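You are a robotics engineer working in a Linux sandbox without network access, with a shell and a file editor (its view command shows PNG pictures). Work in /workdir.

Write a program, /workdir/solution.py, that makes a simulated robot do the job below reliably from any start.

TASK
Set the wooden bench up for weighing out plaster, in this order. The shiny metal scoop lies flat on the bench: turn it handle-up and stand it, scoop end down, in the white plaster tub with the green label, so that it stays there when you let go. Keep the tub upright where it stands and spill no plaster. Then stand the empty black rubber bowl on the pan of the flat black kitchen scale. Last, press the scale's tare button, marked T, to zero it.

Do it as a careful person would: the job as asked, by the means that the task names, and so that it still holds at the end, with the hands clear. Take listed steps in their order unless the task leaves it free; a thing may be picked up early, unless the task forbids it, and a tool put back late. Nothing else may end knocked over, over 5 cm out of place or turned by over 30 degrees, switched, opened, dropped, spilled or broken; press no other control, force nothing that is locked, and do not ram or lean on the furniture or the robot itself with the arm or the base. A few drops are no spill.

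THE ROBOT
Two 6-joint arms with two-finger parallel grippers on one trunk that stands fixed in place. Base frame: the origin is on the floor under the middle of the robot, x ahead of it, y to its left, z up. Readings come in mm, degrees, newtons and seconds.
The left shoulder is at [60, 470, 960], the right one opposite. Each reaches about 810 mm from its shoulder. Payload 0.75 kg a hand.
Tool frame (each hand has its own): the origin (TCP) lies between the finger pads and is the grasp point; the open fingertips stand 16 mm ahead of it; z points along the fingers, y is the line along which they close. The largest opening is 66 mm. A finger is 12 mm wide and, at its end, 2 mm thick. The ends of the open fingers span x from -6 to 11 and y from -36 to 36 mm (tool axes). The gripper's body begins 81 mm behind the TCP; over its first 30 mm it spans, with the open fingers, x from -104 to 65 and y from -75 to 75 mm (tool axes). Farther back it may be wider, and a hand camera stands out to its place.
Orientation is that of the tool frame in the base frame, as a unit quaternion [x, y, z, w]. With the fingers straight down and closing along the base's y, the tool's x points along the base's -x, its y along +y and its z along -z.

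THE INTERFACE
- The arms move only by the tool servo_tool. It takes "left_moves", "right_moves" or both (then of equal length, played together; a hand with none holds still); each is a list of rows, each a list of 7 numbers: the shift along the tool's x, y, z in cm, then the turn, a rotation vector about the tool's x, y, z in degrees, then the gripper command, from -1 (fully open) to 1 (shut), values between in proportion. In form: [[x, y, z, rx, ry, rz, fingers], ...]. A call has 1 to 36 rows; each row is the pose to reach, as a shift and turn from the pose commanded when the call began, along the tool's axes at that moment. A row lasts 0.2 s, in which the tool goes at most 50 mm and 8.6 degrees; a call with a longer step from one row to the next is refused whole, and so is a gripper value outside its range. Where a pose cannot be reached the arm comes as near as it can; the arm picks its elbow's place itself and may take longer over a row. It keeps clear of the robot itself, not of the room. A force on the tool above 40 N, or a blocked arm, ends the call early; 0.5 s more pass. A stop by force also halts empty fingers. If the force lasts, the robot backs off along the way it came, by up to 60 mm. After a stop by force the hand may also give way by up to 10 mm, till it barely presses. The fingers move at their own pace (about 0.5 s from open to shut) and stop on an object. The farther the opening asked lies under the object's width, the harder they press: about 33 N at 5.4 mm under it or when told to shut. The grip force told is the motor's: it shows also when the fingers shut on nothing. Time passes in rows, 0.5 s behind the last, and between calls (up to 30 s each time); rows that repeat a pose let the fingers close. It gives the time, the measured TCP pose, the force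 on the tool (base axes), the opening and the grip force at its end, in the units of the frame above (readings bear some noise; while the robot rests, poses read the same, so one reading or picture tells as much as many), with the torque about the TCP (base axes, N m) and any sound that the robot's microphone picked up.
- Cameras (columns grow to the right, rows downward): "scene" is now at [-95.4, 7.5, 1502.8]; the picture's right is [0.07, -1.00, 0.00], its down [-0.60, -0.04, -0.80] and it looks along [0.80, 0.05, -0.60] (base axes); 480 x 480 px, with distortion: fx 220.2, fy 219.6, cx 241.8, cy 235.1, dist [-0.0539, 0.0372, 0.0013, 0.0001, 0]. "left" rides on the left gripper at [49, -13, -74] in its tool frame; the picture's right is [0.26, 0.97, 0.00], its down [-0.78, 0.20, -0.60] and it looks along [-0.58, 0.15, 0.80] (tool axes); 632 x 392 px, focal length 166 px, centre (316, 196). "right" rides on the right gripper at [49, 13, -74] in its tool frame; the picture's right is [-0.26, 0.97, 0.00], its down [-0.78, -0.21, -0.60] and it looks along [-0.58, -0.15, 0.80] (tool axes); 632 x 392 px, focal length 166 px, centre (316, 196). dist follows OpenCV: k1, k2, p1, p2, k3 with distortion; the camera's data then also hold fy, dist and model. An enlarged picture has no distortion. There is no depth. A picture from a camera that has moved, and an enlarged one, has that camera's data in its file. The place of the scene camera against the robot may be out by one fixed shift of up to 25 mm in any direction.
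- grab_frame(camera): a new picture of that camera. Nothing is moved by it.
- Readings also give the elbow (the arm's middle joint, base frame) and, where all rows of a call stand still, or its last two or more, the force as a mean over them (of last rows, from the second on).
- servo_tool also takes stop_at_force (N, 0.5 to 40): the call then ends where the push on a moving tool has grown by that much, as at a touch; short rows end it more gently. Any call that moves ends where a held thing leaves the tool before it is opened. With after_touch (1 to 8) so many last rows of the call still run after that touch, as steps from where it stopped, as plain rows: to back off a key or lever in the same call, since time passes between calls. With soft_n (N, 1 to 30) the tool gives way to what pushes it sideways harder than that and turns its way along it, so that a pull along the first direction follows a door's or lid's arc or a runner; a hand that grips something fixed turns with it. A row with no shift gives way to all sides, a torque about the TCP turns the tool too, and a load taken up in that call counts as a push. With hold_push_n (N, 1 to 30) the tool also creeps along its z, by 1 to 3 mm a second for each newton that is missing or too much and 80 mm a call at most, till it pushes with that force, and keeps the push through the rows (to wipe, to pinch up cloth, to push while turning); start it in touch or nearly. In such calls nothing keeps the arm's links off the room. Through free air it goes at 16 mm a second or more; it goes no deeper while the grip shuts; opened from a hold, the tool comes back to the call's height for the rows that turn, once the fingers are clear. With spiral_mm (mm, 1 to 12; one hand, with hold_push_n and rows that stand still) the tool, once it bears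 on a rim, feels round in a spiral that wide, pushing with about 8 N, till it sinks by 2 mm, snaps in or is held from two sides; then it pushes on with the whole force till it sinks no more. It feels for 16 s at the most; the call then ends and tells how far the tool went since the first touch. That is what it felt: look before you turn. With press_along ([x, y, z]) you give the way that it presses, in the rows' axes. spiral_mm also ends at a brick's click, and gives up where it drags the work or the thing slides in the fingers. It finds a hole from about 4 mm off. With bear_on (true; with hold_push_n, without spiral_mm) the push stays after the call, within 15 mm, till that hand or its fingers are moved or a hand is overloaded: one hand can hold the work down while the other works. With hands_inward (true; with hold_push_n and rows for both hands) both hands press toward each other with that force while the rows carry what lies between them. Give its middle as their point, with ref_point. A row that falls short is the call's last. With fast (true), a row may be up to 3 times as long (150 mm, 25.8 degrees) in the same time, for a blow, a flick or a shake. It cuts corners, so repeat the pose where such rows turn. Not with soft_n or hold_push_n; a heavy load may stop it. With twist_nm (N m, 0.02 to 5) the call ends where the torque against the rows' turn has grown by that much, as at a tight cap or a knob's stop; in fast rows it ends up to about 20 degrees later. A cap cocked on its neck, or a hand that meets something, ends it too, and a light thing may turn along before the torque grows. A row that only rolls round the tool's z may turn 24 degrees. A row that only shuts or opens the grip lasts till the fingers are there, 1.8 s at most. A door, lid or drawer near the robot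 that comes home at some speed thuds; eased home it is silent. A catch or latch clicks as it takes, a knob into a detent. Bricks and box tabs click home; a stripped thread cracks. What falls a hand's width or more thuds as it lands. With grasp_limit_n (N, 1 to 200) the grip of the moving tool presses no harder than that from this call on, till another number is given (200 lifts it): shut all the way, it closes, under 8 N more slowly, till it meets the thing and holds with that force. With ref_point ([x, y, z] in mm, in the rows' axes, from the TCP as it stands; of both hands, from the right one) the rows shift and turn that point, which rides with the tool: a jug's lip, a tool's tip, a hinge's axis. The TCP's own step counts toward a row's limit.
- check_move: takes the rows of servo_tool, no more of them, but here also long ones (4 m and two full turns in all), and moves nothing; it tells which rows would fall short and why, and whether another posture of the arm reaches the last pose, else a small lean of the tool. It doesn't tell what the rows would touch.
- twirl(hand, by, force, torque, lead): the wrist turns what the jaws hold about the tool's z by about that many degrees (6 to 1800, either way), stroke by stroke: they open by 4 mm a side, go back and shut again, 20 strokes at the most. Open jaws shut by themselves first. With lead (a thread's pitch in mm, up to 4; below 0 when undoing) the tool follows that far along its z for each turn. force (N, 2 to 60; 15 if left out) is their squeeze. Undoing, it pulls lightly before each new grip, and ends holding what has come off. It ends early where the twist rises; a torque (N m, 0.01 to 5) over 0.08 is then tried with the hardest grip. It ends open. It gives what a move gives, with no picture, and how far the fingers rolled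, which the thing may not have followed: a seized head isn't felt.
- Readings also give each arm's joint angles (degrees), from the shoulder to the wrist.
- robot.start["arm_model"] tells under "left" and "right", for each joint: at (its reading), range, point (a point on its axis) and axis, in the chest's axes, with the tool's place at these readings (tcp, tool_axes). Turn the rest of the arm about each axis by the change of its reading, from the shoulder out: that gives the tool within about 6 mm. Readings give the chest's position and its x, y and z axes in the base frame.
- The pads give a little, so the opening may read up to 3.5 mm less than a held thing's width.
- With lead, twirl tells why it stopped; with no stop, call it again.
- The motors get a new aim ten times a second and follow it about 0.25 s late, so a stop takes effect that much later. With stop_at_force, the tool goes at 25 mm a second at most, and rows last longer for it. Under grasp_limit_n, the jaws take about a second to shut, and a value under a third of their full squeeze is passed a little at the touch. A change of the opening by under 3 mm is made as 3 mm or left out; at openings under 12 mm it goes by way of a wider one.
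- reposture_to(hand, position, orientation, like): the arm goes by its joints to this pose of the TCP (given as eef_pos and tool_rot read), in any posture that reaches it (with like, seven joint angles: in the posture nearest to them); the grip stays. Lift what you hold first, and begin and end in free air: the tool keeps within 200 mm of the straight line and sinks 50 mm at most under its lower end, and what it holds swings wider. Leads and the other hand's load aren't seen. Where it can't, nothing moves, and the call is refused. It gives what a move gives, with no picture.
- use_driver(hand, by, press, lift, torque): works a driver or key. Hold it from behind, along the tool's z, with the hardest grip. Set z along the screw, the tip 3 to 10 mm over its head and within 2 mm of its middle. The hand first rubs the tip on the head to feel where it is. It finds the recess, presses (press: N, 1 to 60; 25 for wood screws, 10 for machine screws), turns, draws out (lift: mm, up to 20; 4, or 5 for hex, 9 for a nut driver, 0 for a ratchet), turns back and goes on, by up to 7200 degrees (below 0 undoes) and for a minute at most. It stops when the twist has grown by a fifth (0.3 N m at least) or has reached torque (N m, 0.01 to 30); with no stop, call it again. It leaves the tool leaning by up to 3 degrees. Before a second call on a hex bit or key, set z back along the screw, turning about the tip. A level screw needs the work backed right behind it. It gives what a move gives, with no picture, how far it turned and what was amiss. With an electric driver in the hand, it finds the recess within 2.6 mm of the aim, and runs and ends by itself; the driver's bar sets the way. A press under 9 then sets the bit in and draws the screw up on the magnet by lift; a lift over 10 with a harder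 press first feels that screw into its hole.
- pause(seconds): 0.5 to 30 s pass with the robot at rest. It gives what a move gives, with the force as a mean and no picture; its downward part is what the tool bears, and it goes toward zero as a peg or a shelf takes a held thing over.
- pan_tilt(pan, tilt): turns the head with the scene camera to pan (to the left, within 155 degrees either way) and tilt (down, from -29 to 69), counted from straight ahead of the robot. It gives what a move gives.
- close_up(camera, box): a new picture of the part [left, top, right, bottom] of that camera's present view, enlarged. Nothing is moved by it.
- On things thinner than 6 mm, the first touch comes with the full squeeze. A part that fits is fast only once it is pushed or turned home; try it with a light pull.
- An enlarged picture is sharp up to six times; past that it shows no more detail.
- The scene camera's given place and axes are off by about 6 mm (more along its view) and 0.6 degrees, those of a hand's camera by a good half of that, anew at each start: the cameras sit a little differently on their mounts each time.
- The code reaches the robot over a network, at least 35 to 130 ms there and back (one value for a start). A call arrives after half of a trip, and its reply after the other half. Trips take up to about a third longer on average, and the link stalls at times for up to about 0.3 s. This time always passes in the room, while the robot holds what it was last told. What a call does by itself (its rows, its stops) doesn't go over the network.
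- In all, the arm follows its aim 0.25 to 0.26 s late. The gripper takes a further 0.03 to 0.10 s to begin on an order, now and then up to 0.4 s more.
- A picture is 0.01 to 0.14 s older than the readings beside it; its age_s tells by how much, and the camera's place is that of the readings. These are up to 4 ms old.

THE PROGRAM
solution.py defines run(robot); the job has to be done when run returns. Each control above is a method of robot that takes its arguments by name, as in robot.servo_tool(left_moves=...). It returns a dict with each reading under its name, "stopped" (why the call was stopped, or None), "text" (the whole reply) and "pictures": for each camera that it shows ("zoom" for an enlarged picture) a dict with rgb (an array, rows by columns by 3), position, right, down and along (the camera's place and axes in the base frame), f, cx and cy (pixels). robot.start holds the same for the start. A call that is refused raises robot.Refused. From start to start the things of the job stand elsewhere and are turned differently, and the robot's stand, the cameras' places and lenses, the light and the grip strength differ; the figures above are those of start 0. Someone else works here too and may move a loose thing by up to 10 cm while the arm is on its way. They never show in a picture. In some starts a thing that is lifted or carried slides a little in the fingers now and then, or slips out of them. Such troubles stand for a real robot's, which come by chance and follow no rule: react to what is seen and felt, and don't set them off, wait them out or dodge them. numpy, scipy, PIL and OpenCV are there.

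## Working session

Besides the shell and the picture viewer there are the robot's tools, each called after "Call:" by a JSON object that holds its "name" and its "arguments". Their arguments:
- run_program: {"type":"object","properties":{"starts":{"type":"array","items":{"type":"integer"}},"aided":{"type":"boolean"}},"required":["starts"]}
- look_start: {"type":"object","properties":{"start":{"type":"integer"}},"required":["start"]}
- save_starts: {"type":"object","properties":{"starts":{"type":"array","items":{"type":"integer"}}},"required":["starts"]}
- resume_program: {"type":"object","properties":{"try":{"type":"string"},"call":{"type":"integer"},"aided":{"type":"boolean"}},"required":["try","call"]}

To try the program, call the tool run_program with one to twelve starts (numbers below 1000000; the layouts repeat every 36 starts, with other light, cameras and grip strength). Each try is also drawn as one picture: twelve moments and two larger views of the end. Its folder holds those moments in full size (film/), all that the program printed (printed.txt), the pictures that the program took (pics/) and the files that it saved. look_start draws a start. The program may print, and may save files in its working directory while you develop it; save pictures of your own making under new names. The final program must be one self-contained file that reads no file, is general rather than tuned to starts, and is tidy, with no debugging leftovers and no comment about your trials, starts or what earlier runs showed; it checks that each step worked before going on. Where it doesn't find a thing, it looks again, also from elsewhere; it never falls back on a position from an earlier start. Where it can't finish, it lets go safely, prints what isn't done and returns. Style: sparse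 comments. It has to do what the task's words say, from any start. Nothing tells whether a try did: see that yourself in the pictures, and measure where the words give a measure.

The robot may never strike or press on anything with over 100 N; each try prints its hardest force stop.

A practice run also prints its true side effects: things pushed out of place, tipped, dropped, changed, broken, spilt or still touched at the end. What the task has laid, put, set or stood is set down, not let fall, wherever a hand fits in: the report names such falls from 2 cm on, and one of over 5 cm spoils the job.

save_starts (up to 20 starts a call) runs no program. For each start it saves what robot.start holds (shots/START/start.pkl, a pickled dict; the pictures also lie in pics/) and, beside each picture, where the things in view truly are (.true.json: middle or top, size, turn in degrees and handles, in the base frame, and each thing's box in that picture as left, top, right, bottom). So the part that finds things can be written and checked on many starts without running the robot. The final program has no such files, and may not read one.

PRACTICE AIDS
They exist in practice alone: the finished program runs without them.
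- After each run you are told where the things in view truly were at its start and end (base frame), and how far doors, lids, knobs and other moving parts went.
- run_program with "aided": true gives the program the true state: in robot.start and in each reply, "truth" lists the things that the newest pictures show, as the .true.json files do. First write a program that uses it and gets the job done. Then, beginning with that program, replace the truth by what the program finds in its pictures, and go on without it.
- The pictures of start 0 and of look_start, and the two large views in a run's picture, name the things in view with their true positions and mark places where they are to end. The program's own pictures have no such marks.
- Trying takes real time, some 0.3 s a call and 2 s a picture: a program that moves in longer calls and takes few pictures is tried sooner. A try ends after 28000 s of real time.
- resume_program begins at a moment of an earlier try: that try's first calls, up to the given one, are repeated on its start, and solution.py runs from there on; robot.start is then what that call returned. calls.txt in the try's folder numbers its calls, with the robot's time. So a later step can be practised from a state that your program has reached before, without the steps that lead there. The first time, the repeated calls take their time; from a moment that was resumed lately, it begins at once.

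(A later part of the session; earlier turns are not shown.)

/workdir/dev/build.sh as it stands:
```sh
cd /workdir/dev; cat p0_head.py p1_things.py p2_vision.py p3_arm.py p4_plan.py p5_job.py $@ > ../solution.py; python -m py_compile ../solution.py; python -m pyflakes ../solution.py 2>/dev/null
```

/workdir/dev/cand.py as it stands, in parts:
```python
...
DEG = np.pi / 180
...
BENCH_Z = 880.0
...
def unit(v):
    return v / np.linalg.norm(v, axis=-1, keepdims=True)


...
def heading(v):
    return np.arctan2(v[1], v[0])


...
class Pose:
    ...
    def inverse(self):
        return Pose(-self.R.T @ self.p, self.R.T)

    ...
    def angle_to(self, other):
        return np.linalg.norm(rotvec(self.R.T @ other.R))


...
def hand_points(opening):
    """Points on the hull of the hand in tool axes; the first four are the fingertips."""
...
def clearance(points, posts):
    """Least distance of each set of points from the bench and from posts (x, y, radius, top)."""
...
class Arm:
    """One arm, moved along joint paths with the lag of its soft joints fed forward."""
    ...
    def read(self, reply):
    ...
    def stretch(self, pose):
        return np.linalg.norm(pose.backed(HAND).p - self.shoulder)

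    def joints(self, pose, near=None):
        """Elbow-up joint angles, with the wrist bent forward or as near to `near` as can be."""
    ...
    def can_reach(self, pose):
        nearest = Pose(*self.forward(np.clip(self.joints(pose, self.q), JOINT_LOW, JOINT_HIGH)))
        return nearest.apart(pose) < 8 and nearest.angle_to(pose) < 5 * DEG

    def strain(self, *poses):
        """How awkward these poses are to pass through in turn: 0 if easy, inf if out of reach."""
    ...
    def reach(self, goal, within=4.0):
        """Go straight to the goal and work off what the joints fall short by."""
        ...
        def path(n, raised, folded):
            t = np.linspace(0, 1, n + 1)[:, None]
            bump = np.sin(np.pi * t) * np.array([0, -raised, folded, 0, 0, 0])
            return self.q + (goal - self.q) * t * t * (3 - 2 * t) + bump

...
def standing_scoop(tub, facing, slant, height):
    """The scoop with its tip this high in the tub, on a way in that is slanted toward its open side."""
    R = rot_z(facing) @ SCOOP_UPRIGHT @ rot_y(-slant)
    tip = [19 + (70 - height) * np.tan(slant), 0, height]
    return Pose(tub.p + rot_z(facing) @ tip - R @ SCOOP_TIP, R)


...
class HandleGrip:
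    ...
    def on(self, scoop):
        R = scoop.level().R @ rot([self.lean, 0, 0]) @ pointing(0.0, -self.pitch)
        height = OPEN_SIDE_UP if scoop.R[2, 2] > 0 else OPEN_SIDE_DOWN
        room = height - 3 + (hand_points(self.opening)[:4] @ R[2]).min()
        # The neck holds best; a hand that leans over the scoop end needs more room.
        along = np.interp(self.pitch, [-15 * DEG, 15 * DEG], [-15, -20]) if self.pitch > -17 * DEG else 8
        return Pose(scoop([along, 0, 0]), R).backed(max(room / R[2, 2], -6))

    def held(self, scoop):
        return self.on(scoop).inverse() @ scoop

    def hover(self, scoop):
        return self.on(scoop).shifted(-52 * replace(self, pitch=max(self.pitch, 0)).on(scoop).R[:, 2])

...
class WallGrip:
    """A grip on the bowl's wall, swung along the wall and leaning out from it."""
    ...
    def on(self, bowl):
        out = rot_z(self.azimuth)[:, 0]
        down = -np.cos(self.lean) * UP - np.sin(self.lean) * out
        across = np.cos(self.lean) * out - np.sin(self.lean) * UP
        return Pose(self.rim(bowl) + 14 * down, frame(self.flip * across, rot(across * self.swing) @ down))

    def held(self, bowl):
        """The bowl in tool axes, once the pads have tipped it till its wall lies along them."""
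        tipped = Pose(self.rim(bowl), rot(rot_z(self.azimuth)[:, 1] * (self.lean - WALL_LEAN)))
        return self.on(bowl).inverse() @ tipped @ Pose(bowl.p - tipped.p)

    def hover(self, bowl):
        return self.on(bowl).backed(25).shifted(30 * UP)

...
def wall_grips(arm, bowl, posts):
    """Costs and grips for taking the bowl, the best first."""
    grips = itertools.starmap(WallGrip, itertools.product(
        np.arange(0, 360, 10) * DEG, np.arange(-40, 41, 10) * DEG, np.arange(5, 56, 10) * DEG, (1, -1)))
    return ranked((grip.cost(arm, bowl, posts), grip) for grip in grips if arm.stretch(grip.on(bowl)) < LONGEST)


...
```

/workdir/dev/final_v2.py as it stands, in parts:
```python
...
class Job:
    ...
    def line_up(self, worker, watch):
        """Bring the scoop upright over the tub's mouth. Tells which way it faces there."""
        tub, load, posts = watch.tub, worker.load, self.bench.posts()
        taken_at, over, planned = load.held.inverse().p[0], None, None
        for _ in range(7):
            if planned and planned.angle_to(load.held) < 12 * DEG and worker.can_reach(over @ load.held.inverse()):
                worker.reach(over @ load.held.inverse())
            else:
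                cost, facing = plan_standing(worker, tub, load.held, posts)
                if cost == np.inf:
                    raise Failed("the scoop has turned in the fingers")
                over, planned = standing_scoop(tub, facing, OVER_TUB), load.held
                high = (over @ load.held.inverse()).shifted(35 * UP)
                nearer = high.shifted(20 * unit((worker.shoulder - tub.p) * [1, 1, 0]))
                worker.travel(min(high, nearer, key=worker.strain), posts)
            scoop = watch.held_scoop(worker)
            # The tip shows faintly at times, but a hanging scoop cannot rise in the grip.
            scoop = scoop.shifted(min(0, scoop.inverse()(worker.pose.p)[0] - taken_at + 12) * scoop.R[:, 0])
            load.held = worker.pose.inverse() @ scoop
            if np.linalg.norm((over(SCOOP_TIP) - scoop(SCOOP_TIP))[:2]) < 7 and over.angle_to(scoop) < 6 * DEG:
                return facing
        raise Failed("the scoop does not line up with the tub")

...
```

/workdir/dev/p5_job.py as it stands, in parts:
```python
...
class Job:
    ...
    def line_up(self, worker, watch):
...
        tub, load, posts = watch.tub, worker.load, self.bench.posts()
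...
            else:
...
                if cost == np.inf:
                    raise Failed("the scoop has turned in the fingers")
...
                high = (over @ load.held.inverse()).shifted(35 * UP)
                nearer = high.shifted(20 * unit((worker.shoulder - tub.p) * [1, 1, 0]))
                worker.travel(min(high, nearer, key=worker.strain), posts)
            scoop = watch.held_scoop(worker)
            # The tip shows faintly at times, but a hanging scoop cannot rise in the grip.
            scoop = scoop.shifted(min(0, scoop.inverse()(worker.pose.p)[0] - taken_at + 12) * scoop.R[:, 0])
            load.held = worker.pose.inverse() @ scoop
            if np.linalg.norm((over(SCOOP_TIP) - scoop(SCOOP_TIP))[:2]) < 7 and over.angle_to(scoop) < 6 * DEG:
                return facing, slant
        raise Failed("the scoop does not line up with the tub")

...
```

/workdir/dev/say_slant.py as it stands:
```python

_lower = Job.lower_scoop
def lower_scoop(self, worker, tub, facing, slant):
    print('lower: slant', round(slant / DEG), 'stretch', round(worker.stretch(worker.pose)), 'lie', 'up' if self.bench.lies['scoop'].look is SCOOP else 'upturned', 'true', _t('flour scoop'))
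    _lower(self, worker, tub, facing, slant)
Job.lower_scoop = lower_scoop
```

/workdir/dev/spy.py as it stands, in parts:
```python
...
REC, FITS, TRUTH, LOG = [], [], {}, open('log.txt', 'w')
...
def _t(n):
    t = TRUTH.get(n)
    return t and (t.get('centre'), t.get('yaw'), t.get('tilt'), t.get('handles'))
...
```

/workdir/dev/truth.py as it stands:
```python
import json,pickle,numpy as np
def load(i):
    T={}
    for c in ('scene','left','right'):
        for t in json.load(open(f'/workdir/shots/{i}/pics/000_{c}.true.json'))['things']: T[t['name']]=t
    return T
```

```bash
cd /workdir/dev && python3 - <<'E'
s=open('p5_job.py').read()
a='''        for _ in range(7):
            if planned and planned.angle_to(load.held) < 12 * DEG and worker.can_reach(over @ load.held.inverse()):
                worker.reach(over @ load.held.inverse())
'''
b='''        for look in range(7):
            tool = planned and planned.angle_to(load.held) < 12 * DEG and over @ load.held.inverse()
            if tool and (worker.strain(tool) < cost + 4 if look == 1 else worker.can_reach(tool)):
                worker.reach(tool)
'''
assert s.count(a)==1
s=s.replace(a,b).replace("taken_at, over, planned = load.held.inverse().p[0], None, None","taken_at, over, planned, cost = load.held.inverse().p[0], None, None, 0.0")
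open('p5_job.py','w').write(s)
E
sh build.sh; cp ../solution.py cand.py; cat > t32.py <<'E'
import sys,pickle,glob,time,numpy as np,importlib.util
spec=importlib.util.spec_from_file_location('s','cand.py');S=importlib.util.module_from_spec(spec);sys.modules['s']=S;spec.loader.exec_module(S)
from s import *
from truth import load
class R: start=pickle.load(open(sorted(glob.glob('/workdir/shots/*/start.pkl'))[0],'rb'))
arm=Arm(R,'right')
P=[(731,159,80,1110),(610,-230,115,898)]
for d in (780,790,800,805,810,820):
    b=Pose(np.r_[arm.shoulder[:2]+d*unit(np.array([682,437.])),BENCH_Z]);g=wall_grips(arm,b,P)
    print(d,[(round(c,1),round(x.swing/DEG),round(x.lean/DEG),round(arm.stretch(x.on(b)))) for c,x in g[:2]])
b=Pose(np.array([742,-33,BENCH_Z]));az=heading(arm.shoulder-b.p)
for lean in (50,55,60,65):
  for fl in (1,-1):
    x=WallGrip(az,0,lean*DEG,fl);t=x.on(b)
    print(lean,fl,round(arm.stretch(t)),round(arm.stretch(x.hover(b))),'gap',round(clearance(t(hand_points(66)[4:]),P)),'q',(arm.joints(t)/DEG).round())
rng=np.random.default_rng(0);D=[]
for i in range(36):
    T=load(i);p=np.array(T['rubber bowl']['centre'][:2]) if isinstance(T,dict) and 'rubber bowl' in T else None
    if p is None: print(type(T),list(T)[:5]);break
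    a=rng.uniform(0,2*np.pi,500);q=p+rng.uniform(60,100,500)[:,None]*np.c_[np.cos(a),np.sin(a)]
    D.append(np.hypot(q[:,0]-60,470-np.abs(q[:,1])))
D=np.concatenate(D);print({t:round((D>t).mean(),3) for t in (790,800,810,820,830)})
E
python3 t32.py; grep -n "bowl" ../runs/041_start7231/log.txt | grep -v " pic " | sed -n 1,200p | grep -n "close_look\|travel<take" | cut -c1-170 | head; grep -n "travel<park" ../runs/041_start7231/log.txt | tail -2 | cut -c1-120; grep -n "arm_model" *.py | grep -v "^final\|^cand\|_old\|^p3" | head -5
```

```text
780 [(np.float64(23.3), -40, 45, 584), (np.float64(25.0), -10, 55, 583)]
790 [(np.float64(30.7), -20, 55, 585), (np.float64(30.9), -20, 55, 585)]
800 [(np.float64(41.9), -40, 55, 590), (np.float64(45.8), -20, 55, 595)]
805 [(np.float64(52.3), -40, 55, 595), (np.float64(58.5), -30, 55, 597)]
810 []
820 []
50 1 618 609 gap 9 q [ 33.  77.   8.  -0.  45. -90.]
50 -1 618 609 gap 9 q [33. 77.  8. -0. 45. 90.]
55 1 606 594 gap 2 q [ 33.  78.   8.  -0.  39. -90.]
55 -1 606 594 gap 2 q [33. 78.  8. -0. 39. 90.]
60 1 596 581 gap 2 q [ 33.  73.  21.  -0.  27. -90.]
60 -1 596 581 gap 3 q [33. 73. 21. -0. 27. 90.]
65 1 587 570 gap 2 q [ 33.  70.  29.  -0.  16. -90.]
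65 -1 587 570 gap 2 q [33. 70. 29. -0. 16. 90.]
{790: np.float64(0.031), 800: np.float64(0.02), 810: np.float64(0.01), 820: np.float64(0.005), 830: np.float64(0.002)}
5:168:133 231.5 travel<take:bowl<set_bowl right [ 590.7 -160.8 1094.1] w 65.9 F [-17.9, -10.0, -6.7] q [26.1, 25.9, 0.0, 57.3, 15.4, 56.0, -48.1] 
6:169:134 233.9 travel<take:bowl<set_bowl right [ 583.7  -76.  1017.2] w 65.9 F [-16.4, -11.4, -3.9] q [32.9, 36.8, 0.0, 53.1, 17.2, 50.9, -48.7] 
7:171:      fit 125 close_look:bowl<take:bowl<set_bowl BOWL 0.93 [741.3 -37.7 880.5] d [79.9 19.3  0.5] [1.3 0.  0. ]
8:172:      fit 126 close_look:bowl<take:bowl<set_bowl BOWL 0.42 [662.3 -61.9 892.3] d [ 1.  -4.9 12.3] [ 0.9 -0.8  0. ]
173:137 243.0 travel<park<steps_done right [ 302.  -621.1 1175.4] w 48.1 F [9.6, -5.8, 6.8] q [-33.1, -17.3, 0.0, 86.3, 
174:138 245.6 travel<park<steps_done right [ 248.9 -640.1 1151.6] w 48.1 F [0.3, -0.2, 4.0] q [-41.8, -17.7, 0.0, 90.7, 
k0.py:11:        m=robot.start['arm_model'][side]
x2.py:4:    robot.start = dict(r, arm_model={'left': {'point': [0, [60, 470, 0]]}}); robot.start['chest position'] = [0, 0, 960]
x3.py:4:    robot.start = dict(r, arm_model={'left': {'point': [0, [60, 470, 0]]}}); robot.start['chest position'] = [0, 0, 960]
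x4.py:4:    robot.start = dict(r, arm_model={s: {'point': [0, [60, y, 0]]} for s, y in (('left', 470), ('right', -470))}); robot.start['chest position'] = [0, 0, 960]
```

```bash
cd /workdir/dev && cat x4.py | cut -c1-200 | head -14; for f in $(grep -l "take_scoop.*SCOOP_UPTURNED\|take:scoop.*SCOOP_UPTURNED" ../runs/03*/log.txt); do n=$(grep -n "take:scoop.*SCOOP_UPTURNED" $f | head -1 | cut -d: -f1); echo $f $(head -$n $f | grep "survey<steps_done" | tail -1 | cut -c1-190); done
```

```text
_run = run
def run(robot):
    r = robot.pause(seconds=0.5)
    robot.start = dict(r, arm_model={s: {'point': [0, [60, y, 0]]} for s, y in (('left', 470), ('right', -470))}); robot.start['chest position'] = [0, 0, 960]
    init = Job.__init__
    def init2(self, robot):
        init(self, robot); self.bench.scoop_in_tub = True
    Job.__init__ = init2
    cost = WallGrip.cost
    WallGrip.cost = lambda g, *a: cost(g, *a) + (0 if JOB.settings or abs(g.lean / DEG - LEAN) < 1 else np.inf)
    down = Job.put_down
    def put_down(self, arm, place):
        self.robot.grab_frame(camera='scene'); t = TRUTH['rubber bowl']; b = arm.pose @ arm.load.held
        print('held: true', t['centre'], t['tilt'], 'model', b([0, 0, 30]), round(np.arccos(b.R[2, 2]) / DEG), 'w', arm.width, 'aim', place.p)
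../runs/031_start94/log.txt 68 None pic 24 survey<steps_done scoop ([513.0, 122.0, 981.0], 117.0, 113, [[502.0, 149.0, 1040.0]]) tub ([525.0, 96.0, 930.0], -105.0, 0, None) bowl ([563.0, -74.0, 910.0], 147.0, 0, None)
../runs/031_start95/log.txt 58 None pic 18 survey<steps_done scoop ([513.0, 166.0, 984.0], 133.0, 110, [[497.0, 187.0, 1044.0]]) tub ([532.0, 143.0, 930.0], 160.0, 0, None) bowl ([556.0, -20.0, 910.0], -2.0, 0, None)
```

```bash
cd /workdir && grep -l "SCOOP_UPTURNED 0\.[5-9]" runs/0[12]*/log.txt 2>/dev/null | tr '\n' ' '; cat > /tmp/up.py <<'E'
import sys,glob,json,os,numpy as np,importlib.util
from PIL import Image,ImageDraw
tiles=[]
for d in ['035_start379','035_start386','038_start385','038_start394','040_start7201','040_start7213']:
    calls=[l.split() for l in open(f'runs/{d}/calls.txt') if l[0].isdigit()]
    cam=[c for c in calls if c[-1] in('close_up','grab_frame')]
    fs=[f for f in sorted(glob.glob(f'runs/{d}/pics/*.png')) if not os.path.basename(f).startswith('000')]
    if len(fs)!=len(cam): print(d,len(fs),len(cam))
    k=0
    for i in range(len(cam)-4):
        n=[int(c[0]) for c in cam[i:i+6]]
        if n[4]-n[0]==4 and all(c[-1]=='close_up' for c in cam[i:i+5]) and (len(n)<6 or n[5]-n[0]>5) and 20<n[0]<len(calls)-10:
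            tiles.append((d[9:]+' call %d'%n[0],fs[i+4]))
W=Image.new('RGB',(8*190,((len(tiles)+7)//8)*190))
for i,(t,f) in enumerate(tiles):
    im=Image.open(f).convert('RGB'); im.thumbnail((188,188)); x=(i%8)*190;y=(i//8)*190
    W.paste(im,(x,y)); ImageDraw.Draw(W).text((x+2,y+2),t,fill=(0,0,255))
W.save('/tmp/up.png')
E
python3 /tmp/up.py
```

```text
runs/012_start28/log.txt runs/014_start28/log.txt runs/016_start31/log.txt runs/027_start53/log.txt 
```

View /tmp/up.png

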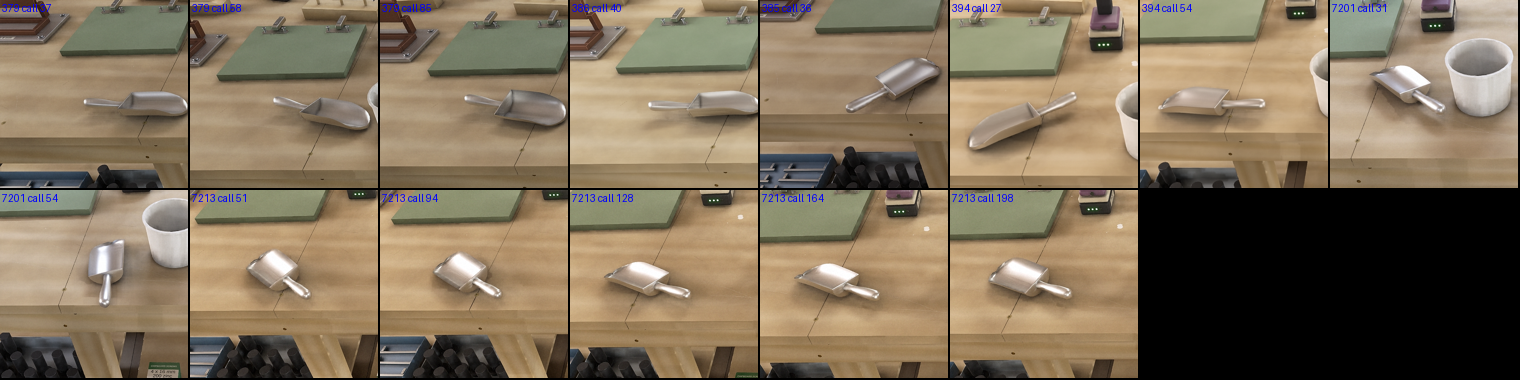

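```bash
cd /workdir && for d in 012_start28 014_start28 016_start31 027_start53; do f=runs/$d/log.txt; n=$(grep -n "SCOOP_UPTURNED 0\.[5-9]" $f | head -1 | cut -d: -f1); echo $d: $(sed -n ${n}p $f | cut -c1-110); head -$n $f | grep " pic " | tail -1 | cut -c1-200; done
cd dev; cat > resume_head.py <<'E'

_run = run
def run(robot):
    r = robot.pause(seconds=0.5)
    robot.start = dict(r, arm_model={s: {'point': [0, [60, y, 0]]} for s, y in (('left', 470), ('right', -470))}); robot.start['chest position'] = [0, 0, 960]
    Job.set_bowl = lambda self: (_ for _ in ()).throw(SystemExit)
    try: _run(robot)
    except SystemExit: print('scoop step over', _t('flour scoop'))
E
cat > force16.py <<'E'

SLANTS = np.array([16]) * DEG
_stand = plan_standing
def plan_standing(*a):
    c, f, s = _stand(*a)
    return c - 7, f, s
Job.set_bowl = lambda self: (_ for _ in ()).throw(SystemExit)
_run0 = run
def run(robot):
    try: _run0(robot)
    except SystemExit: print('scoop step over', _t('flour scoop'))
E
sh build.sh spy.py say_slant.py force16.py
```

```text
012_start28: fit 24 search_scene:scoop<survey:scoop<stand_scoop SCOOP_UPTURNED 0.51 [644.1 372.7 894. ] d [5.6 2.4 0.
9 None pic 5 search_scene:scoop<survey:scoop<stand_scoop scoop ([596.0, 329.0, 901.0], 28.0, 0, [[653.0, 361.0, 905.0]]) tub ([684.0, 104.0, 930.0], 104.0, 0, None) bowl ([496.0, 93.0, 910.0], -87.0, 
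014_start28: fit 24 search_scene:scoop<survey:scoop<steps_done SCOOP_UPTURNED 0.51 [644.2 372.7 894. ] d [5.7 2.4 0.
9 None pic 5 search_scene:scoop<survey:scoop<steps_done scoop ([596.0, 329.0, 901.0], 28.0, 0, [[653.0, 361.0, 905.0]]) tub ([684.0, 104.0, 930.0], 104.0, 0, None) bowl ([496.0, 93.0, 910.0], -87.0, 0
016_start31: fit 90 search_scene:scoop<survey:scoop<steps_done SCOOP_UPTURNED 0.65 [450.5 239.3 894. ] d [-0.6 -0.7
76 None pic 29 search_scene:scoop<survey:scoop<steps_done scoop ([528.0, 229.0, 894.0], -171.0, 169, [[463.0, 221.0, 890.0]]) tub ([731.0, 159.0, 930.0], 0.0, 0, None) bowl ([652.0, -46.0, 910.0], -9.
027_start53: fit 24 search_scene:scoop<survey:scoop<steps_done SCOOP_UPTURNED 0.51 [629. 334.4 894. ] d [18.2 13.7
9 None pic 5 search_scene:scoop<survey:scoop<steps_done scoop ([627.0, 382.0, 901.0], -120.0, 0, [[595.0, 325.0, 905.0]]) tub ([571.0, 145.0, 930.0], 51.0, 0, None) bowl ([503.0, -31.0, 910.0], 84.0, 
```

Call:
{"name": "run_program", "arguments": {"starts": [7303,7249,7206], "aided": true}}

```text
start 7303: the program ran to its end; ended at 216 s after 116 calls; force stops 0; side effects: none; picture: runs/042_start7303/film.png
truly, at the start (base frame, mm): flour scoop middle [654.0, 398.0, 901.0], turned -78.0 degrees; plaster tub middle [731.0, 159.0, 930.0], turned 0.0 degrees; rubber bowl middle [652.0, -46.0, 910.0], turned -9.0 degrees; kitchen scale pan top [628.0, -230.0, 898.0], turned -90.0 degrees
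truly, at the end (base frame, mm): flour scoop middle [712.0, 172.0, 975.0], turned 147.0 degrees; plaster tub middle [732.0, 157.0, 930.0], turned -1.0 degrees; rubber bowl middle [652.0, -46.0, 910.0], turned -9.0 degrees; kitchen scale pan top [628.0, -230.0, 898.0], turned -90.0 degrees
truly, parts that move: kitchen scale tare button slides from 0 (shut) to 2 (open) mm: -0 at the start, -0 to -0 on the way, -0 at the end; laser measure key slides from 0 (shut) to 4 (open) mm: -0 at the start, -0 to -0 on the way, -0 at the end; cordless driver chuck turns from 0 (shut) to 360 (open) degrees: -0 at the start, -0 to -0 on the way, -0 at the end; cordless driver trigger slides from 0 (shut) to 8 (open) mm: -0 at the start, -0 to -0 on the way, -0 at the end; cordless driver direction switch turns from 0 (shut) to 90 (open) degrees: 0 at the start, 0 to 0 on the way, 0 at the end; fourth hinge screw slides from 0 (shut) to 10 (open) mm: 0 at the start, 0 to 0 on the way, 0 at the end; third hinge screw slides from 0 (shut) to 10 (open) mm: 0 at the start, 0 to 0 on the way, 0 at the end; second hinge screw slides from 0 (shut) to 10 (open) mm: 0 at the start, 0 to 0 on the way, 0 at the end
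   NOTE 27 take:scoop<take_scoop<stand_scoop ['stopped in row 6 (left hand): the held thing left the tool; the commanded pose is now the measured one']
Trouble: the left hand has lost its hold.
Trouble: the scoop has moved.
lower: slant 16 stretch 563 lie up true ([692.0, 185.0, 1089.0], 143.0, 112, [[670.0, 203.0, 1148.0]])
calls 116 pics 47 clock 201.5 cpu 29
scoop step over ([712.0, 172.0, 975.0], 147.0, 118, [[684.0, 194.0, 1030.0]])

start 7249: the program ran to its end; ended at 204 s after 100 calls; force stops 0; side effects: none; picture: runs/042_start7249/film.png
truly, at the start (base frame, mm): flour scoop middle [529.0, 417.0, 901.0], turned -136.0 degrees; plaster tub middle [690.0, 111.0, 930.0], turned 119.0 degrees; rubber bowl middle [512.0, 45.0, 910.0], turned -169.0 degrees; kitchen scale pan top [578.0, -180.0, 898.0], turned -90.0 degrees; kitchen scale tare button middle [474.0, -235.0, 899.0], slid to -0.0 (shut 0.0, open 2.0); kitchen scale middle [560.0, -180.0, 889.0], turned -90.0 degrees
truly, at the end (base frame, mm): flour scoop middle [672.0, 132.0, 977.0], turned 129.0 degrees; plaster tub middle [689.0, 112.0, 930.0], turned 117.0 degrees; rubber bowl middle [512.0, 45.0, 910.0], turned -169.0 degrees; kitchen scale pan top [578.0, -180.0, 898.0], turned -90.0 degrees
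truly, parts that move: kitchen scale tare button slides from 0 (shut) to 2 (open) mm: -0 at the start, -0 to -0 on the way, -0 at the end; laser measure key slides from 0 (shut) to 4 (open) mm: -0 at the start, -0 to -0 on the way, -0 at the end; cordless driver chuck turns from 0 (shut) to 360 (open) degrees: -0 at the start, -0 to -0 on the way, -0 at the end; cordless driver trigger slides from 0 (shut) to 8 (open) mm: -0 at the start, -0 to -0 on the way, -0 at the end; cordless driver direction switch turns from 0 (shut) to 90 (open) degrees: 0 at the start, 0 to 0 on the way, 0 at the end
Trouble: the scoop has moved.
lower: slant 16 stretch 547 lie up true ([656.0, 150.0, 1096.0], 122.0, 111, [[642.0, 173.0, 1156.0]])
calls 100 pics 37 clock 204.2 cpu 22
scoop step over ([672.0, 132.0, 977.0], 129.0, 117, [[653.0, 159.0, 1033.0]])

start 7206: the program ran to its end; ended at 110 s after 71 calls; force stops 0; side effects: none; picture: runs/042_start7206/film.png
truly, at the start (base frame, mm): flour scoop middle [503.0, 308.0, 901.0], turned -73.0 degrees; plaster tub middle [634.0, 106.0, 930.0], turned 15.0 degrees; rubber bowl middle [593.0, -72.0, 910.0], turned -168.0 degrees; kitchen scale pan top [578.0, -280.0, 898.0], turned -90.0 degrees; kitchen scale tare button middle [474.0, -335.0, 899.0], slid to -0.0 (shut 0.0, open 2.0); kitchen scale middle [560.0, -280.0, 889.0], turned -90.0 degrees
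truly, at the end (base frame, mm): flour scoop middle [624.0, 131.0, 978.0], turned 120.0 degrees; plaster tub middle [634.0, 106.0, 930.0], turned 15.0 degrees; rubber bowl middle [593.0, -72.0, 910.0], turned -168.0 degrees; kitchen scale pan top [578.0, -280.0, 898.0], turned -90.0 degrees
truly, parts that move: kitchen scale tare button slides from 0 (shut) to 2 (open) mm: -0 at the start, -0 to -0 on the way, -0 at the end; laser measure key slides from 0 (shut) to 4 (open) mm: -0 at the start, -0 to -0 on the way, -0 at the end; cordless driver chuck turns from 0 (shut) to 360 (open) degrees: -0 at the start, -0 to -0 on the way, -0 at the end; cordless driver trigger slides from 0 (shut) to 8 (open) mm: -0 at the start, -0 to -0 on the way, -0 at the end; cordless driver direction switch turns from 0 (shut) to 90 (open) degrees: 0 at the start, 0 to 0 on the way, 0 at the end; fourth hinge screw slides from 0 (shut) to 10 (open) mm: 0 at the start, 0 to 0 on the way, 0 at the end
lower: slant 16 stretch 509 lie up true ([609.0, 150.0, 1102.0], 116.0, 110, [[599.0, 174.0, 1162.0]])
calls 71 pics 27 clock 97.9 cpu 15
scoop step over ([624.0, 131.0, 978.0], 120.0, 115, [[611.0, 161.0, 1035.0]])
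```

```bash
cd /workdir/dev && sed -i 's/19 + (70 - height) \* np.tan(slant)/19 + (45 - height) * np.tan(slant)/' p4_plan.py && sh build.sh && cp ../solution.py cand.py && python3 t31.py | sed -n '1,7p;11,12p;19,20p' | cut -c1-170; sed -n 70,78p ../runs/016_start31/calls.txt | tr '\n' ';'; sh build.sh spy.py say_slant.py resume_head.py; wc -l ../solution.py
```

```text
70 130.1 s servo_tool;71 131.9 s servo_tool;72 131.9 s close_up;73 133.2 s close_up;74 133.9 s close_up;75 134.8 s close_up;76 137.6 s close_up;77 145.4 s servo_tool;78 147.2 s servo_tool;1342 ../solution.py
```

Call:
{"name": "resume_program", "arguments": {"try": "016_start31", "call": 76, "aided": true}}

```text
start 31: the program ran to its end; ended at 1057 s after 362 calls; force stops 0; side effects: scoop on the floor; picture: runs/043_start31/film.png
truly, at the start (base frame, mm): flour scoop middle [654.0, 398.0, 901.0], turned -78.0 degrees; plaster tub middle [731.0, 159.0, 930.0], turned 0.0 degrees; rubber bowl middle [652.0, -46.0, 910.0], turned -9.0 degrees; kitchen scale pan top [628.0, -230.0, 898.0], turned -90.0 degrees
truly, at the end (base frame, mm): flour scoop middle [620.0, 68.0, 21.0], turned -17.0 degrees; plaster tub middle [731.0, 159.0, 930.0], turned 0.0 degrees; rubber bowl middle [652.0, -46.0, 910.0], turned -9.0 degrees; kitchen scale pan top [628.0, -230.0, 898.0], turned -90.0 degrees
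truly, parts that move: cordless driver chuck turns from 0 (shut) to 360 (open) degrees: -0 at the start, -0 to -0 on the way, -0 at the end; kitchen scale tare button slides from 0 (shut) to 2 (open) mm: -0 at the start, -0 to -0 on the way, -0 at the end; laser measure key slides from 0 (shut) to 4 (open) mm: -0 at the start, -0 to -0 on the way, -0 at the end; cordless driver trigger slides from 0 (shut) to 8 (open) mm: -0 at the start, -0 to -0 on the way, -0 at the end
   NOTE 31 travel<line_up<stand_scoop ['heard: thud, thud', 'stopped in row 10 (left hand): the held thing left the tool; the commanded pose is now the measured one']
Trouble: the left hand has lost its hold.
Trouble: the scoop does not stand in the tub.
Trouble: the left hand does not see the scoop.
Trouble: the left hand does not see the scoop.
Trouble: the left hand does not see the scoop.
Trouble: the scoop has moved.
Trouble: the left hand does not see the scoop.
Trouble: the scoop has moved.
Trouble: the left hand does not see the scoop.
Trouble: the left hand does not see the scoop.
Trouble: the scoop cannot be found.
Trouble: the left hand does not see the scoop.
Trouble: the left hand does not see the scoop.
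Trouble: the left hand does not see the scoop.
Trouble: the scoop cannot be found.
Trouble: the scoop has moved.
Trouble: the left hand does not see the scoop.
Not done: stand the scoop in the tub; stand the bowl on the scale; tare the scale.
calls 361 pics 175 clock 1047.9 cpu 173
```

```bash
cd /workdir/dev; sh build.sh; cp ../solution.py cand.py; python3 t31.py | sed -n '1,7p' | cut -c1-170; cd ..; grep -v "fit .*search_scene\|views<" runs/043_start31/log.txt | sed -n '/close_look:scoop/,/^33 /p' | cut -c1-175 | head -24; ls runs/043_start31/pics | grep png | head -40 | tr '\n' ' '; echo; grep -n "take:scoop\|travel<line_up\|take_scoop" runs/016_start31/log.txt | grep -v "fit\|pic" | cut -c1-150 | head -20
```

```text
slant -16 gaps [22, 17, 20, 20, 18]
slant -12 gaps [26, 21, 22, 20, 17]
slant -6 gaps [32, 25, 21, 18, 16]
slant 0 gaps [38, 26, 19, 17, 15]
slant 6 gaps [44, 23, 16, 14, 13]
slant 12 gaps [50, 18, 11, 10, 9]
slant 16 gaps [50, 13, 7, 6, 6]
22 None pic 11 close_look:scoop<take:scoop<take_scoop scoop ([528.0, 229.0, 894.0], -171.0, 169, [[463.0, 221.0, 890.0]]) tub ([731.0, 159.0, 930.0], 0.0, 0, None) bowl ([652.
      fit 29 close_look:scoop<take:scoop<take_scoop SCOOP_UPTURNED 0.65 [469.6 224.4 895.5] d [4.9 8.3 1.5] [-2.9 -4.   0.5]
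      fit 30 close_look:scoop<take:scoop<take_scoop SCOOP_UPTURNED 0.65 [469.5 224.4 895.3] d [4.8 8.3 1.3] [-3.3 -4.2  0.5]
23 180.0 reach<take:scoop<take_scoop left [476.  224.6 953. ] w 50.0 F [17.1, -10.3, 0.4] q [34.8, 19.1, 0.0, 86.0, -11.5, 64.3, -132.8] 
25 None pic 12 close_look:scoop<take:scoop<take_scoop scoop ([528.0, 229.0, 894.0], -171.0, 169, [[463.0, 221.0, 890.0]]) tub ([731.0, 159.0, 930.0], 0.0, 0, None) bowl ([652.
      fit 31 close_look:scoop<take:scoop<take_scoop SCOOP_UPTURNED 0.62 [468.6 220.9 894.8] d [-0.9 -3.6  0.8] [-2.3 -0.8  0.5]
      fit 32 close_look:scoop<take:scoop<take_scoop SCOOP_UPTURNED 0.62 [468.7 221.  895.2] d [-0.9 -3.5  1.2] [-2.5 -0.7  0.5]
26 183.3 reach<take:scoop<take_scoop left [485.8 224.5 900.6] w 50.0 F [-0.1, -1.3, 5.9] q [34.1, 24.0, 0.0, 88.9, -12.1, 56.7, -132.3] 
27 184.7 fingers<take:scoop<take_scoop left [486.1 224.8 899.7] w 15.5 F [0.9, -2.2, 7.2] q [34.0, 24.1, 0.0, 88.9, -12.2, 56.7, -132.3] 
28 186.5 take:scoop<take_scoop<stand_scoop left [480.9 222.5 947.6] w 15.5 F [0.8, -0.4, -9.5] q [34.6, 20.5, 0.0, 84.9, -11.2, 64.3, -133.3] 
30 None pic 13 take_scoop<stand_scoop scoop ([522.0, 226.0, 942.0], -171.0, 170, [[457.0, 218.0, 939.0]]) tub ([731.0, 159.0, 930.0], 0.0, 0, None) bowl ([652.0, -46.0, 910.0]
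      fit 33 take_scoop<stand_scoop SCOOP_UPTURNED 0.59 [460.9 215.3 942.1] d [-2.  -4.3 -0.2] [-0.3  1.   1.7]
31 191.2 travel<line_up<stand_scoop left [503.2 196.7 994.3] w 0.0 F [-0.1, 0.5, 0.0] q [32.2, 18.6, 0.0, 79.9, -1.5, 60.5, -123.5] 
32 192.6 fingers<let_go<stand_scoop left [503.1 196.9 994.3] w 45.5 F [-4.8, 3.1, -2.0] q [32.2, 18.6, 0.0, 79.8, -1.5, 60.6, -123.5] 
33 194.7 withdraw<let_go<stand_scoop left [ 491.3  204.8 1089.2] w 45.5 F [-0.4, -0.3, -8.3] q [32.2, 14.3, 0.0, 68.5, -1.5, 74.5, -123.8] 
60 None pic 26 close_look:scoop<take:scoop<take_scoop scoop ([620.0, 68.0, 21.0], -17.0, 0, [[683.0, 50.0, 25.0]]) tub ([731.0, 159.0, 930.0], 0.0, 0, None) bowl ([652.0, -46.
      fit 75 close_look:scoop<take:scoop<take_scoop SCOOP 0.17 [380.5 478.8 903.8] d [-58.1 -24.4  -1.2] [-0.5 -0.2 -1.5]
      fit 76 close_look:scoop<take:scoop<take_scoop SCOOP 0.13 [435.1 503.9 903.5] d [-3.5  0.7 -1.5] [-0.7 -0.8 -3.8]
61 266.6 travel<park<steps_done left [ 251.5  640.7 1149.5] w 66.0 F [2.9, -0.3, -6.7] q [-41.7, -17.2, 0.0, 90.7, -0.1, 106.3, -41.6] 
62 274.2 travel<park<steps_done right [ 274.8 -633.4 1156.6] w 66.0 F [8.5, -5.2, 6.0] q [-38.1, -16.3, 0.0, 88.6, 1.1, 104.5, -41.9] 
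63 275.9 travel<park<steps_done right [ 251.2 -639.6 1151.7] w 66.0 F [2.0, -0.2, 3.7] q [-40.8, -17.1, 0.0, 90.2, -1.1, 107.0, -41.0] 
64 None pic 27 survey<steps_done scoop ([620.0, 68.0, 21.0], -17.0, 0, [[683.0, 50.0, 25.0]]) tub ([731.0, 159.0, 930.0], 0.0, 0, None) bowl ([652.0, -46.0, 910.0], -9.0, 0, N
65 None pic 28 search_scene:scale<survey:scale<steps_done scoop ([620.0, 68.0, 21.0], -17.0, 0, [[683.0, 50.0, 25.0]]) tub ([731.0, 159.0, 930.0], 0.0, 0, None) bowl ([652.0, 
66 None pic 29 search_scene:tub<survey:tub<steps_done scoop ([620.0, 68.0, 21.0], -17.0, 0, [[683.0, 50.0, 25.0]]) tub ([731.0, 159.0, 930.0], 0.0, 0, None) bowl ([652.0, -46.
094_zoom.png 100_scene.png 101_zoom.png 102_zoom.png 103_zoom.png 104_zoom.png 105_zoom.png 109_right.png 111_scene.png 112_right.png 114_zoom.png 115_zoom.png 120_left.png 123_left.png 129_left.png 139_zoom.png 140_zoom.png 144_zoom.png 145_zoom.png 146_zoom.png 147_zoom.png 148_zoom.png 152_left.png 157_scene.png 158_right.png 160_zoom.png 161_zoom.png 164_left.png 169_zoom.png 170_zoom.png 171_zoom.png 172_zoom.png 173_zoom.png 177_left.png 182_scene.png 183_right.png 185_zoom.png 186_zoom.png 189_left.png 194_zoom.png 
17:13 26.5 travel<take:scoop<take_scoop left [619.2 418.8 995.8] w 66.0 F [-13.5, 1.0, -0.4] q [1.7, 28.7, 0.0, 63.7, 10.5, 68.8, -76.4] 
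20:16 29.6 reach<take:scoop<take_scoop left [643.7 357.7 960.3] w 44.0 F [-22.9, 3.6, -4.9] q [7.6, 37.6, 0.0, 55.3, 10.6, 68.6, -76.5] 
23:19 32.1 reach<take:scoop<take_scoop left [649.2 355.2 961.7] w 44.0 F [-25.1, 3.7, -5.7] q [7.8, 39.1, 0.0, 52.4, 10.3, 69.9, -76.0] 
26:22 35.1 reach<take:scoop<take_scoop left [660.2 356.2 905.7] w 44.0 F [-22.6, 2.4, -0.6] q [7.5, 44.3, 0.0, 53.4, 10.9, 64.9, -77.4] 
27:23 36.3 reach<take:scoop<take_scoop left [666.8 357.  915.4] w 44.0 F [9.7, -0.9, -5.1] q [7.3, 44.4, 0.0, 51.7, 11.1, 64.9, -77.7] 
28:24 37.3 reach<take:scoop<take_scoop left [664.1 357.6 911.9] w 44.0 F [29.2, -3.8, -1.1] q [7.3, 44.2, 0.0, 52.6, 11.1, 64.8, -77.7] 
29:25 38.7 fingers<take:scoop<take_scoop left [664.  357.6 912.3] w 15.5 F [22.6, -2.4, 0.6] q [7.3, 44.1, 0.0, 52.7, 11.1, 64.8, -77.7] 
30:26 40.3 take:scoop<take_scoop<lay_scoop_anew left [647.2 370.3 967.4] w 15.5 F [1.8, -1.0, -9.8] q [6.1, 38.3, 0.0, 52.6, 11.2, 71.1, -77.8] 
61:51 93.8 travel<take:scoop<take_scoop left [601.5 397.4 992.8] w 66.0 F [-25.4, 6.6, -8.4] q [13.1, 39.0, 0.0, 45.3, -15.0, 92.6, -99.7] 
64:54 96.8 reach<take:scoop<take_scoop left [585.5 352.1 959.5] w 50.0 F [26.0, -7.6, 3.6] q [18.2, 37.4, 0.0, 54.5, -15.0, 86.2, -96.5] 
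67:57 99.9 reach<take:scoop<take_scoop left [591.4 359.9 911.3] w 50.0 F [2.5, -1.9, 6.0] q [17.2, 39.1, 0.0, 60.8, -15.4, 77.8, -95.4] 
68:58 101.3 fingers<take:scoop<take_scoop left [591.3 360.  910. ] w 16.5 F [-14.2, 3.2, 0.4] q [17.2, 39.2, 0.0, 60.8, -15.4, 77.8, -95.4] 
69:59 103.1 take:scoop<take_scoop<stand_scoop left [588.5 354.1 957.2] w 16.5 F [1.5, -0.3, -9.3] q [17.7, 37.7, 0.0, 54.4, -14.7, 85.6, -97.0] 
72:62 108.5 travel<line_up<stand_scoop left [ 639.1  265.3 1104. ] w 0.0 F [5.3, -1.7, 2.1] q [19.2, 29.5, 0.0, 47.0, 0.7, 65.6, -67.8] 
105:84 156.5 travel<take:scoop<take_scoop left [ 513.9  352.5 1104. ] w 66.0 F [-12.9, 3.9, -5.6] q [14.5, 18.2, 0.0, 57.4, 0.1, 96.3, -125.8] 
106:85 159.8 travel<take:scoop<take_scoop left [528.6 231.5 995. ] w 66.0 F [-16.3, 9.5, -4.7] q [26.9, 35.6, 0.0, 49.5, 0.1, 93.8, -144.3] 
109:88 162.9 reach<take:scoop<take_scoop left [488.3 226.2 951.9] w 50.0 F [19.1, -10.2, 3.1] q [29.5, 28.6, 0.0, 69.7, 0.2, 81.6, -141.8] 
112:91 166.1 reach<take:scoop<take_scoop left [485.4 224.4 898.4] w 50.0 F [2.2, -1.0, 6.1] q [30.1, 30.8, 0.0, 76.5, -0.3, 72.7, -141.0] 
113:92 167.6 fingers<take:scoop<take_scoop left [484.7 224.5 896.8] w 15.2 F [1.4, -0.2, 5.6] q [30.1, 30.8, 0.0, 76.9, -0.3, 72.3, -141.1] 
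114:93 169.4 take:scoop<take_scoop<stand_scoop left [484.3 223.6 945.2] w 15.2 F [0.6, 0.2, -9.2] q [30.3, 28.4, 0.0, 71.3, -0.4, 80.3, -141.1] 
```

```bash
cd /workdir/dev; cat >> resume_head.py <<'E'
_find = Job.find
def find(self, *names):
    t = TRUTH.get('flour scoop')
    if t and t['centre'][2] < 500: raise SystemExit
    _find(self, *names)
Job.find = find
E
sh build.sh spy.py say_slant.py resume_head.py; wc -l ../solution.py
```

```text
1348 ../solution.py
```

Call:
{"name": "resume_program", "arguments": {"try": "016_start31", "call": 76, "aided": true}}

```text
start 31: the program ran to its end; ended at 248 s after 68 calls; force stops 0; side effects: none; picture: runs/044_start31/film.png
truly, at the start (base frame, mm): flour scoop middle [654.0, 398.0, 901.0], turned -78.0 degrees; plaster tub middle [731.0, 159.0, 930.0], turned 0.0 degrees; rubber bowl middle [652.0, -46.0, 910.0], turned -9.0 degrees; kitchen scale pan top [628.0, -230.0, 898.0], turned -90.0 degrees
truly, at the end (base frame, mm): flour scoop middle [753.0, 138.0, 989.0], turned -45.0 degrees; plaster tub middle [731.0, 159.0, 930.0], turned 0.0 degrees; rubber bowl middle [652.0, -46.0, 910.0], turned -9.0 degrees; kitchen scale pan top [628.0, -230.0, 898.0], turned -90.0 degrees; kitchen scale tare button middle [524.0, -285.0, 899.0], slid to -0.0 (shut 0.0, open 2.0)
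truly, parts that move: kitchen scale tare button slides from 0 (shut) to 2 (open) mm: -0 at the start, -0 to -0 on the way, -0 at the end; laser measure key slides from 0 (shut) to 4 (open) mm: -0 at the start, -0 to -0 on the way, -0 at the end; cordless driver chuck turns from 0 (shut) to 360 (open) degrees: -0 at the start, -0 to -0 on the way, -0 at the end; cordless driver trigger slides from 0 (shut) to 8 (open) mm: -0 at the start, -0 to -0 on the way, -0 at the end; cordless driver direction switch turns from 0 (shut) to 90 (open) degrees: 0 at the start, 0 to 0 on the way, 0 at the end
lower: slant -12 stretch 578 lie upturned true ([712.0, 189.0, 1112.0], 129.0, 83, [[708.0, 191.0, 1178.0]])
calls 67 pics 24 clock 234.9 cpu 15
scoop step over ([753.0, 138.0, 989.0], -45.0, 104, [[765.0, 122.0, 1052.0]])
```

```bash
cd /workdir/dev; sh build.sh; cp ../solution.py final_v3.py; md5sum ../solution.py; grep -c "DEV ONLY\|pickle\|open(\|TRUTH" ../solution.py; awk 'length>120' ../solution.py | wc -l; diff final_v2.py final_v3.py | grep '^>' | cut -c3-
```

```text
8f3cf8c43a7c451c399199eda10b23e0  ../solution.py
0
0
    def feel(self, goal, beyond, step=6.0, lag=9.0, way=UP):
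            target, clicked = goal.shifted(height * way / way[2]), self.heard("click")
SLANTS = np.array([0, 6, 12, 16]) * DEG
def standing_scoop(tub, facing, slant, height):
    """The scoop with its tip this high in the tub, on a way in that is slanted toward its open side."""
    R = rot_z(facing) @ SCOOP_UPRIGHT @ rot_y(-slant)
    tip = [19 + (45 - height) * np.tan(slant), 0, height]
    return Pose(tub.p + rot_z(facing) @ tip - R @ SCOOP_TIP, R)
    """Cost, facing and slant of the best way to stand the held scoop in the tub; a slant saves reach."""
    grip, plan = held.inverse(), (np.inf, 0.0, 0.0)
    fingers = (SCOOP_UPRIGHT @ grip.R)[:, 2]
    ahead = heading(tub.p - arm.shoulder) - heading(fingers)
    for slant, swing in itertools.product(np.sign(fingers[0]) * SLANTS, np.arange(-50, 31, 5) * DEG):
        cost = (slant / (6 * DEG)) ** 2 + abs(swing + 25 * DEG) / (20 * DEG)
            facing = ahead + np.sign(arm.shoulder[1]) * swing
            over, down = (standing_scoop(tub, facing, slant, height) @ grip for height in (OVER_TUB, IN_TUB))
            cost += arm.strain(over, down)
            if cost < plan[0]:
                plan = min(plan, (cost + crowding([down], hand_points(50), posts), facing, slant))
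            near = standing_scoop(self.tub, facing + turn * DEG, 0.0, IN_TUB)
        """Bring the scoop handle-up over the tub's mouth. Tells how it faces and slants there."""
        taken_at, over, planned, cost = load.held.inverse().p[0], None, None, 0.0
        for look in range(7):
            tool = planned and planned.angle_to(load.held) < 12 * DEG and over @ load.held.inverse()
            if tool and (worker.strain(tool) < cost + 4 if look == 1 else worker.can_reach(tool)):
                worker.reach(tool)
                cost, facing, slant = plan_standing(worker, tub, load.held, posts)
                over, planned = standing_scoop(tub, facing, slant, OVER_TUB), load.held
                return facing, slant
    def lower_scoop(self, worker, tub, facing, slant):
        above, inside, bottom = (standing_scoop(tub, facing, slant, height) @ worker.load.held.inverse()
        if worker.feel(inside, 0, step=12.0, lag=14.0, way=above.p - inside.p):
            (facing, slant), sure = self.line_up(worker, watch), 0.28
            self.lower_scoop(worker, watch.tub, facing, slant)
```

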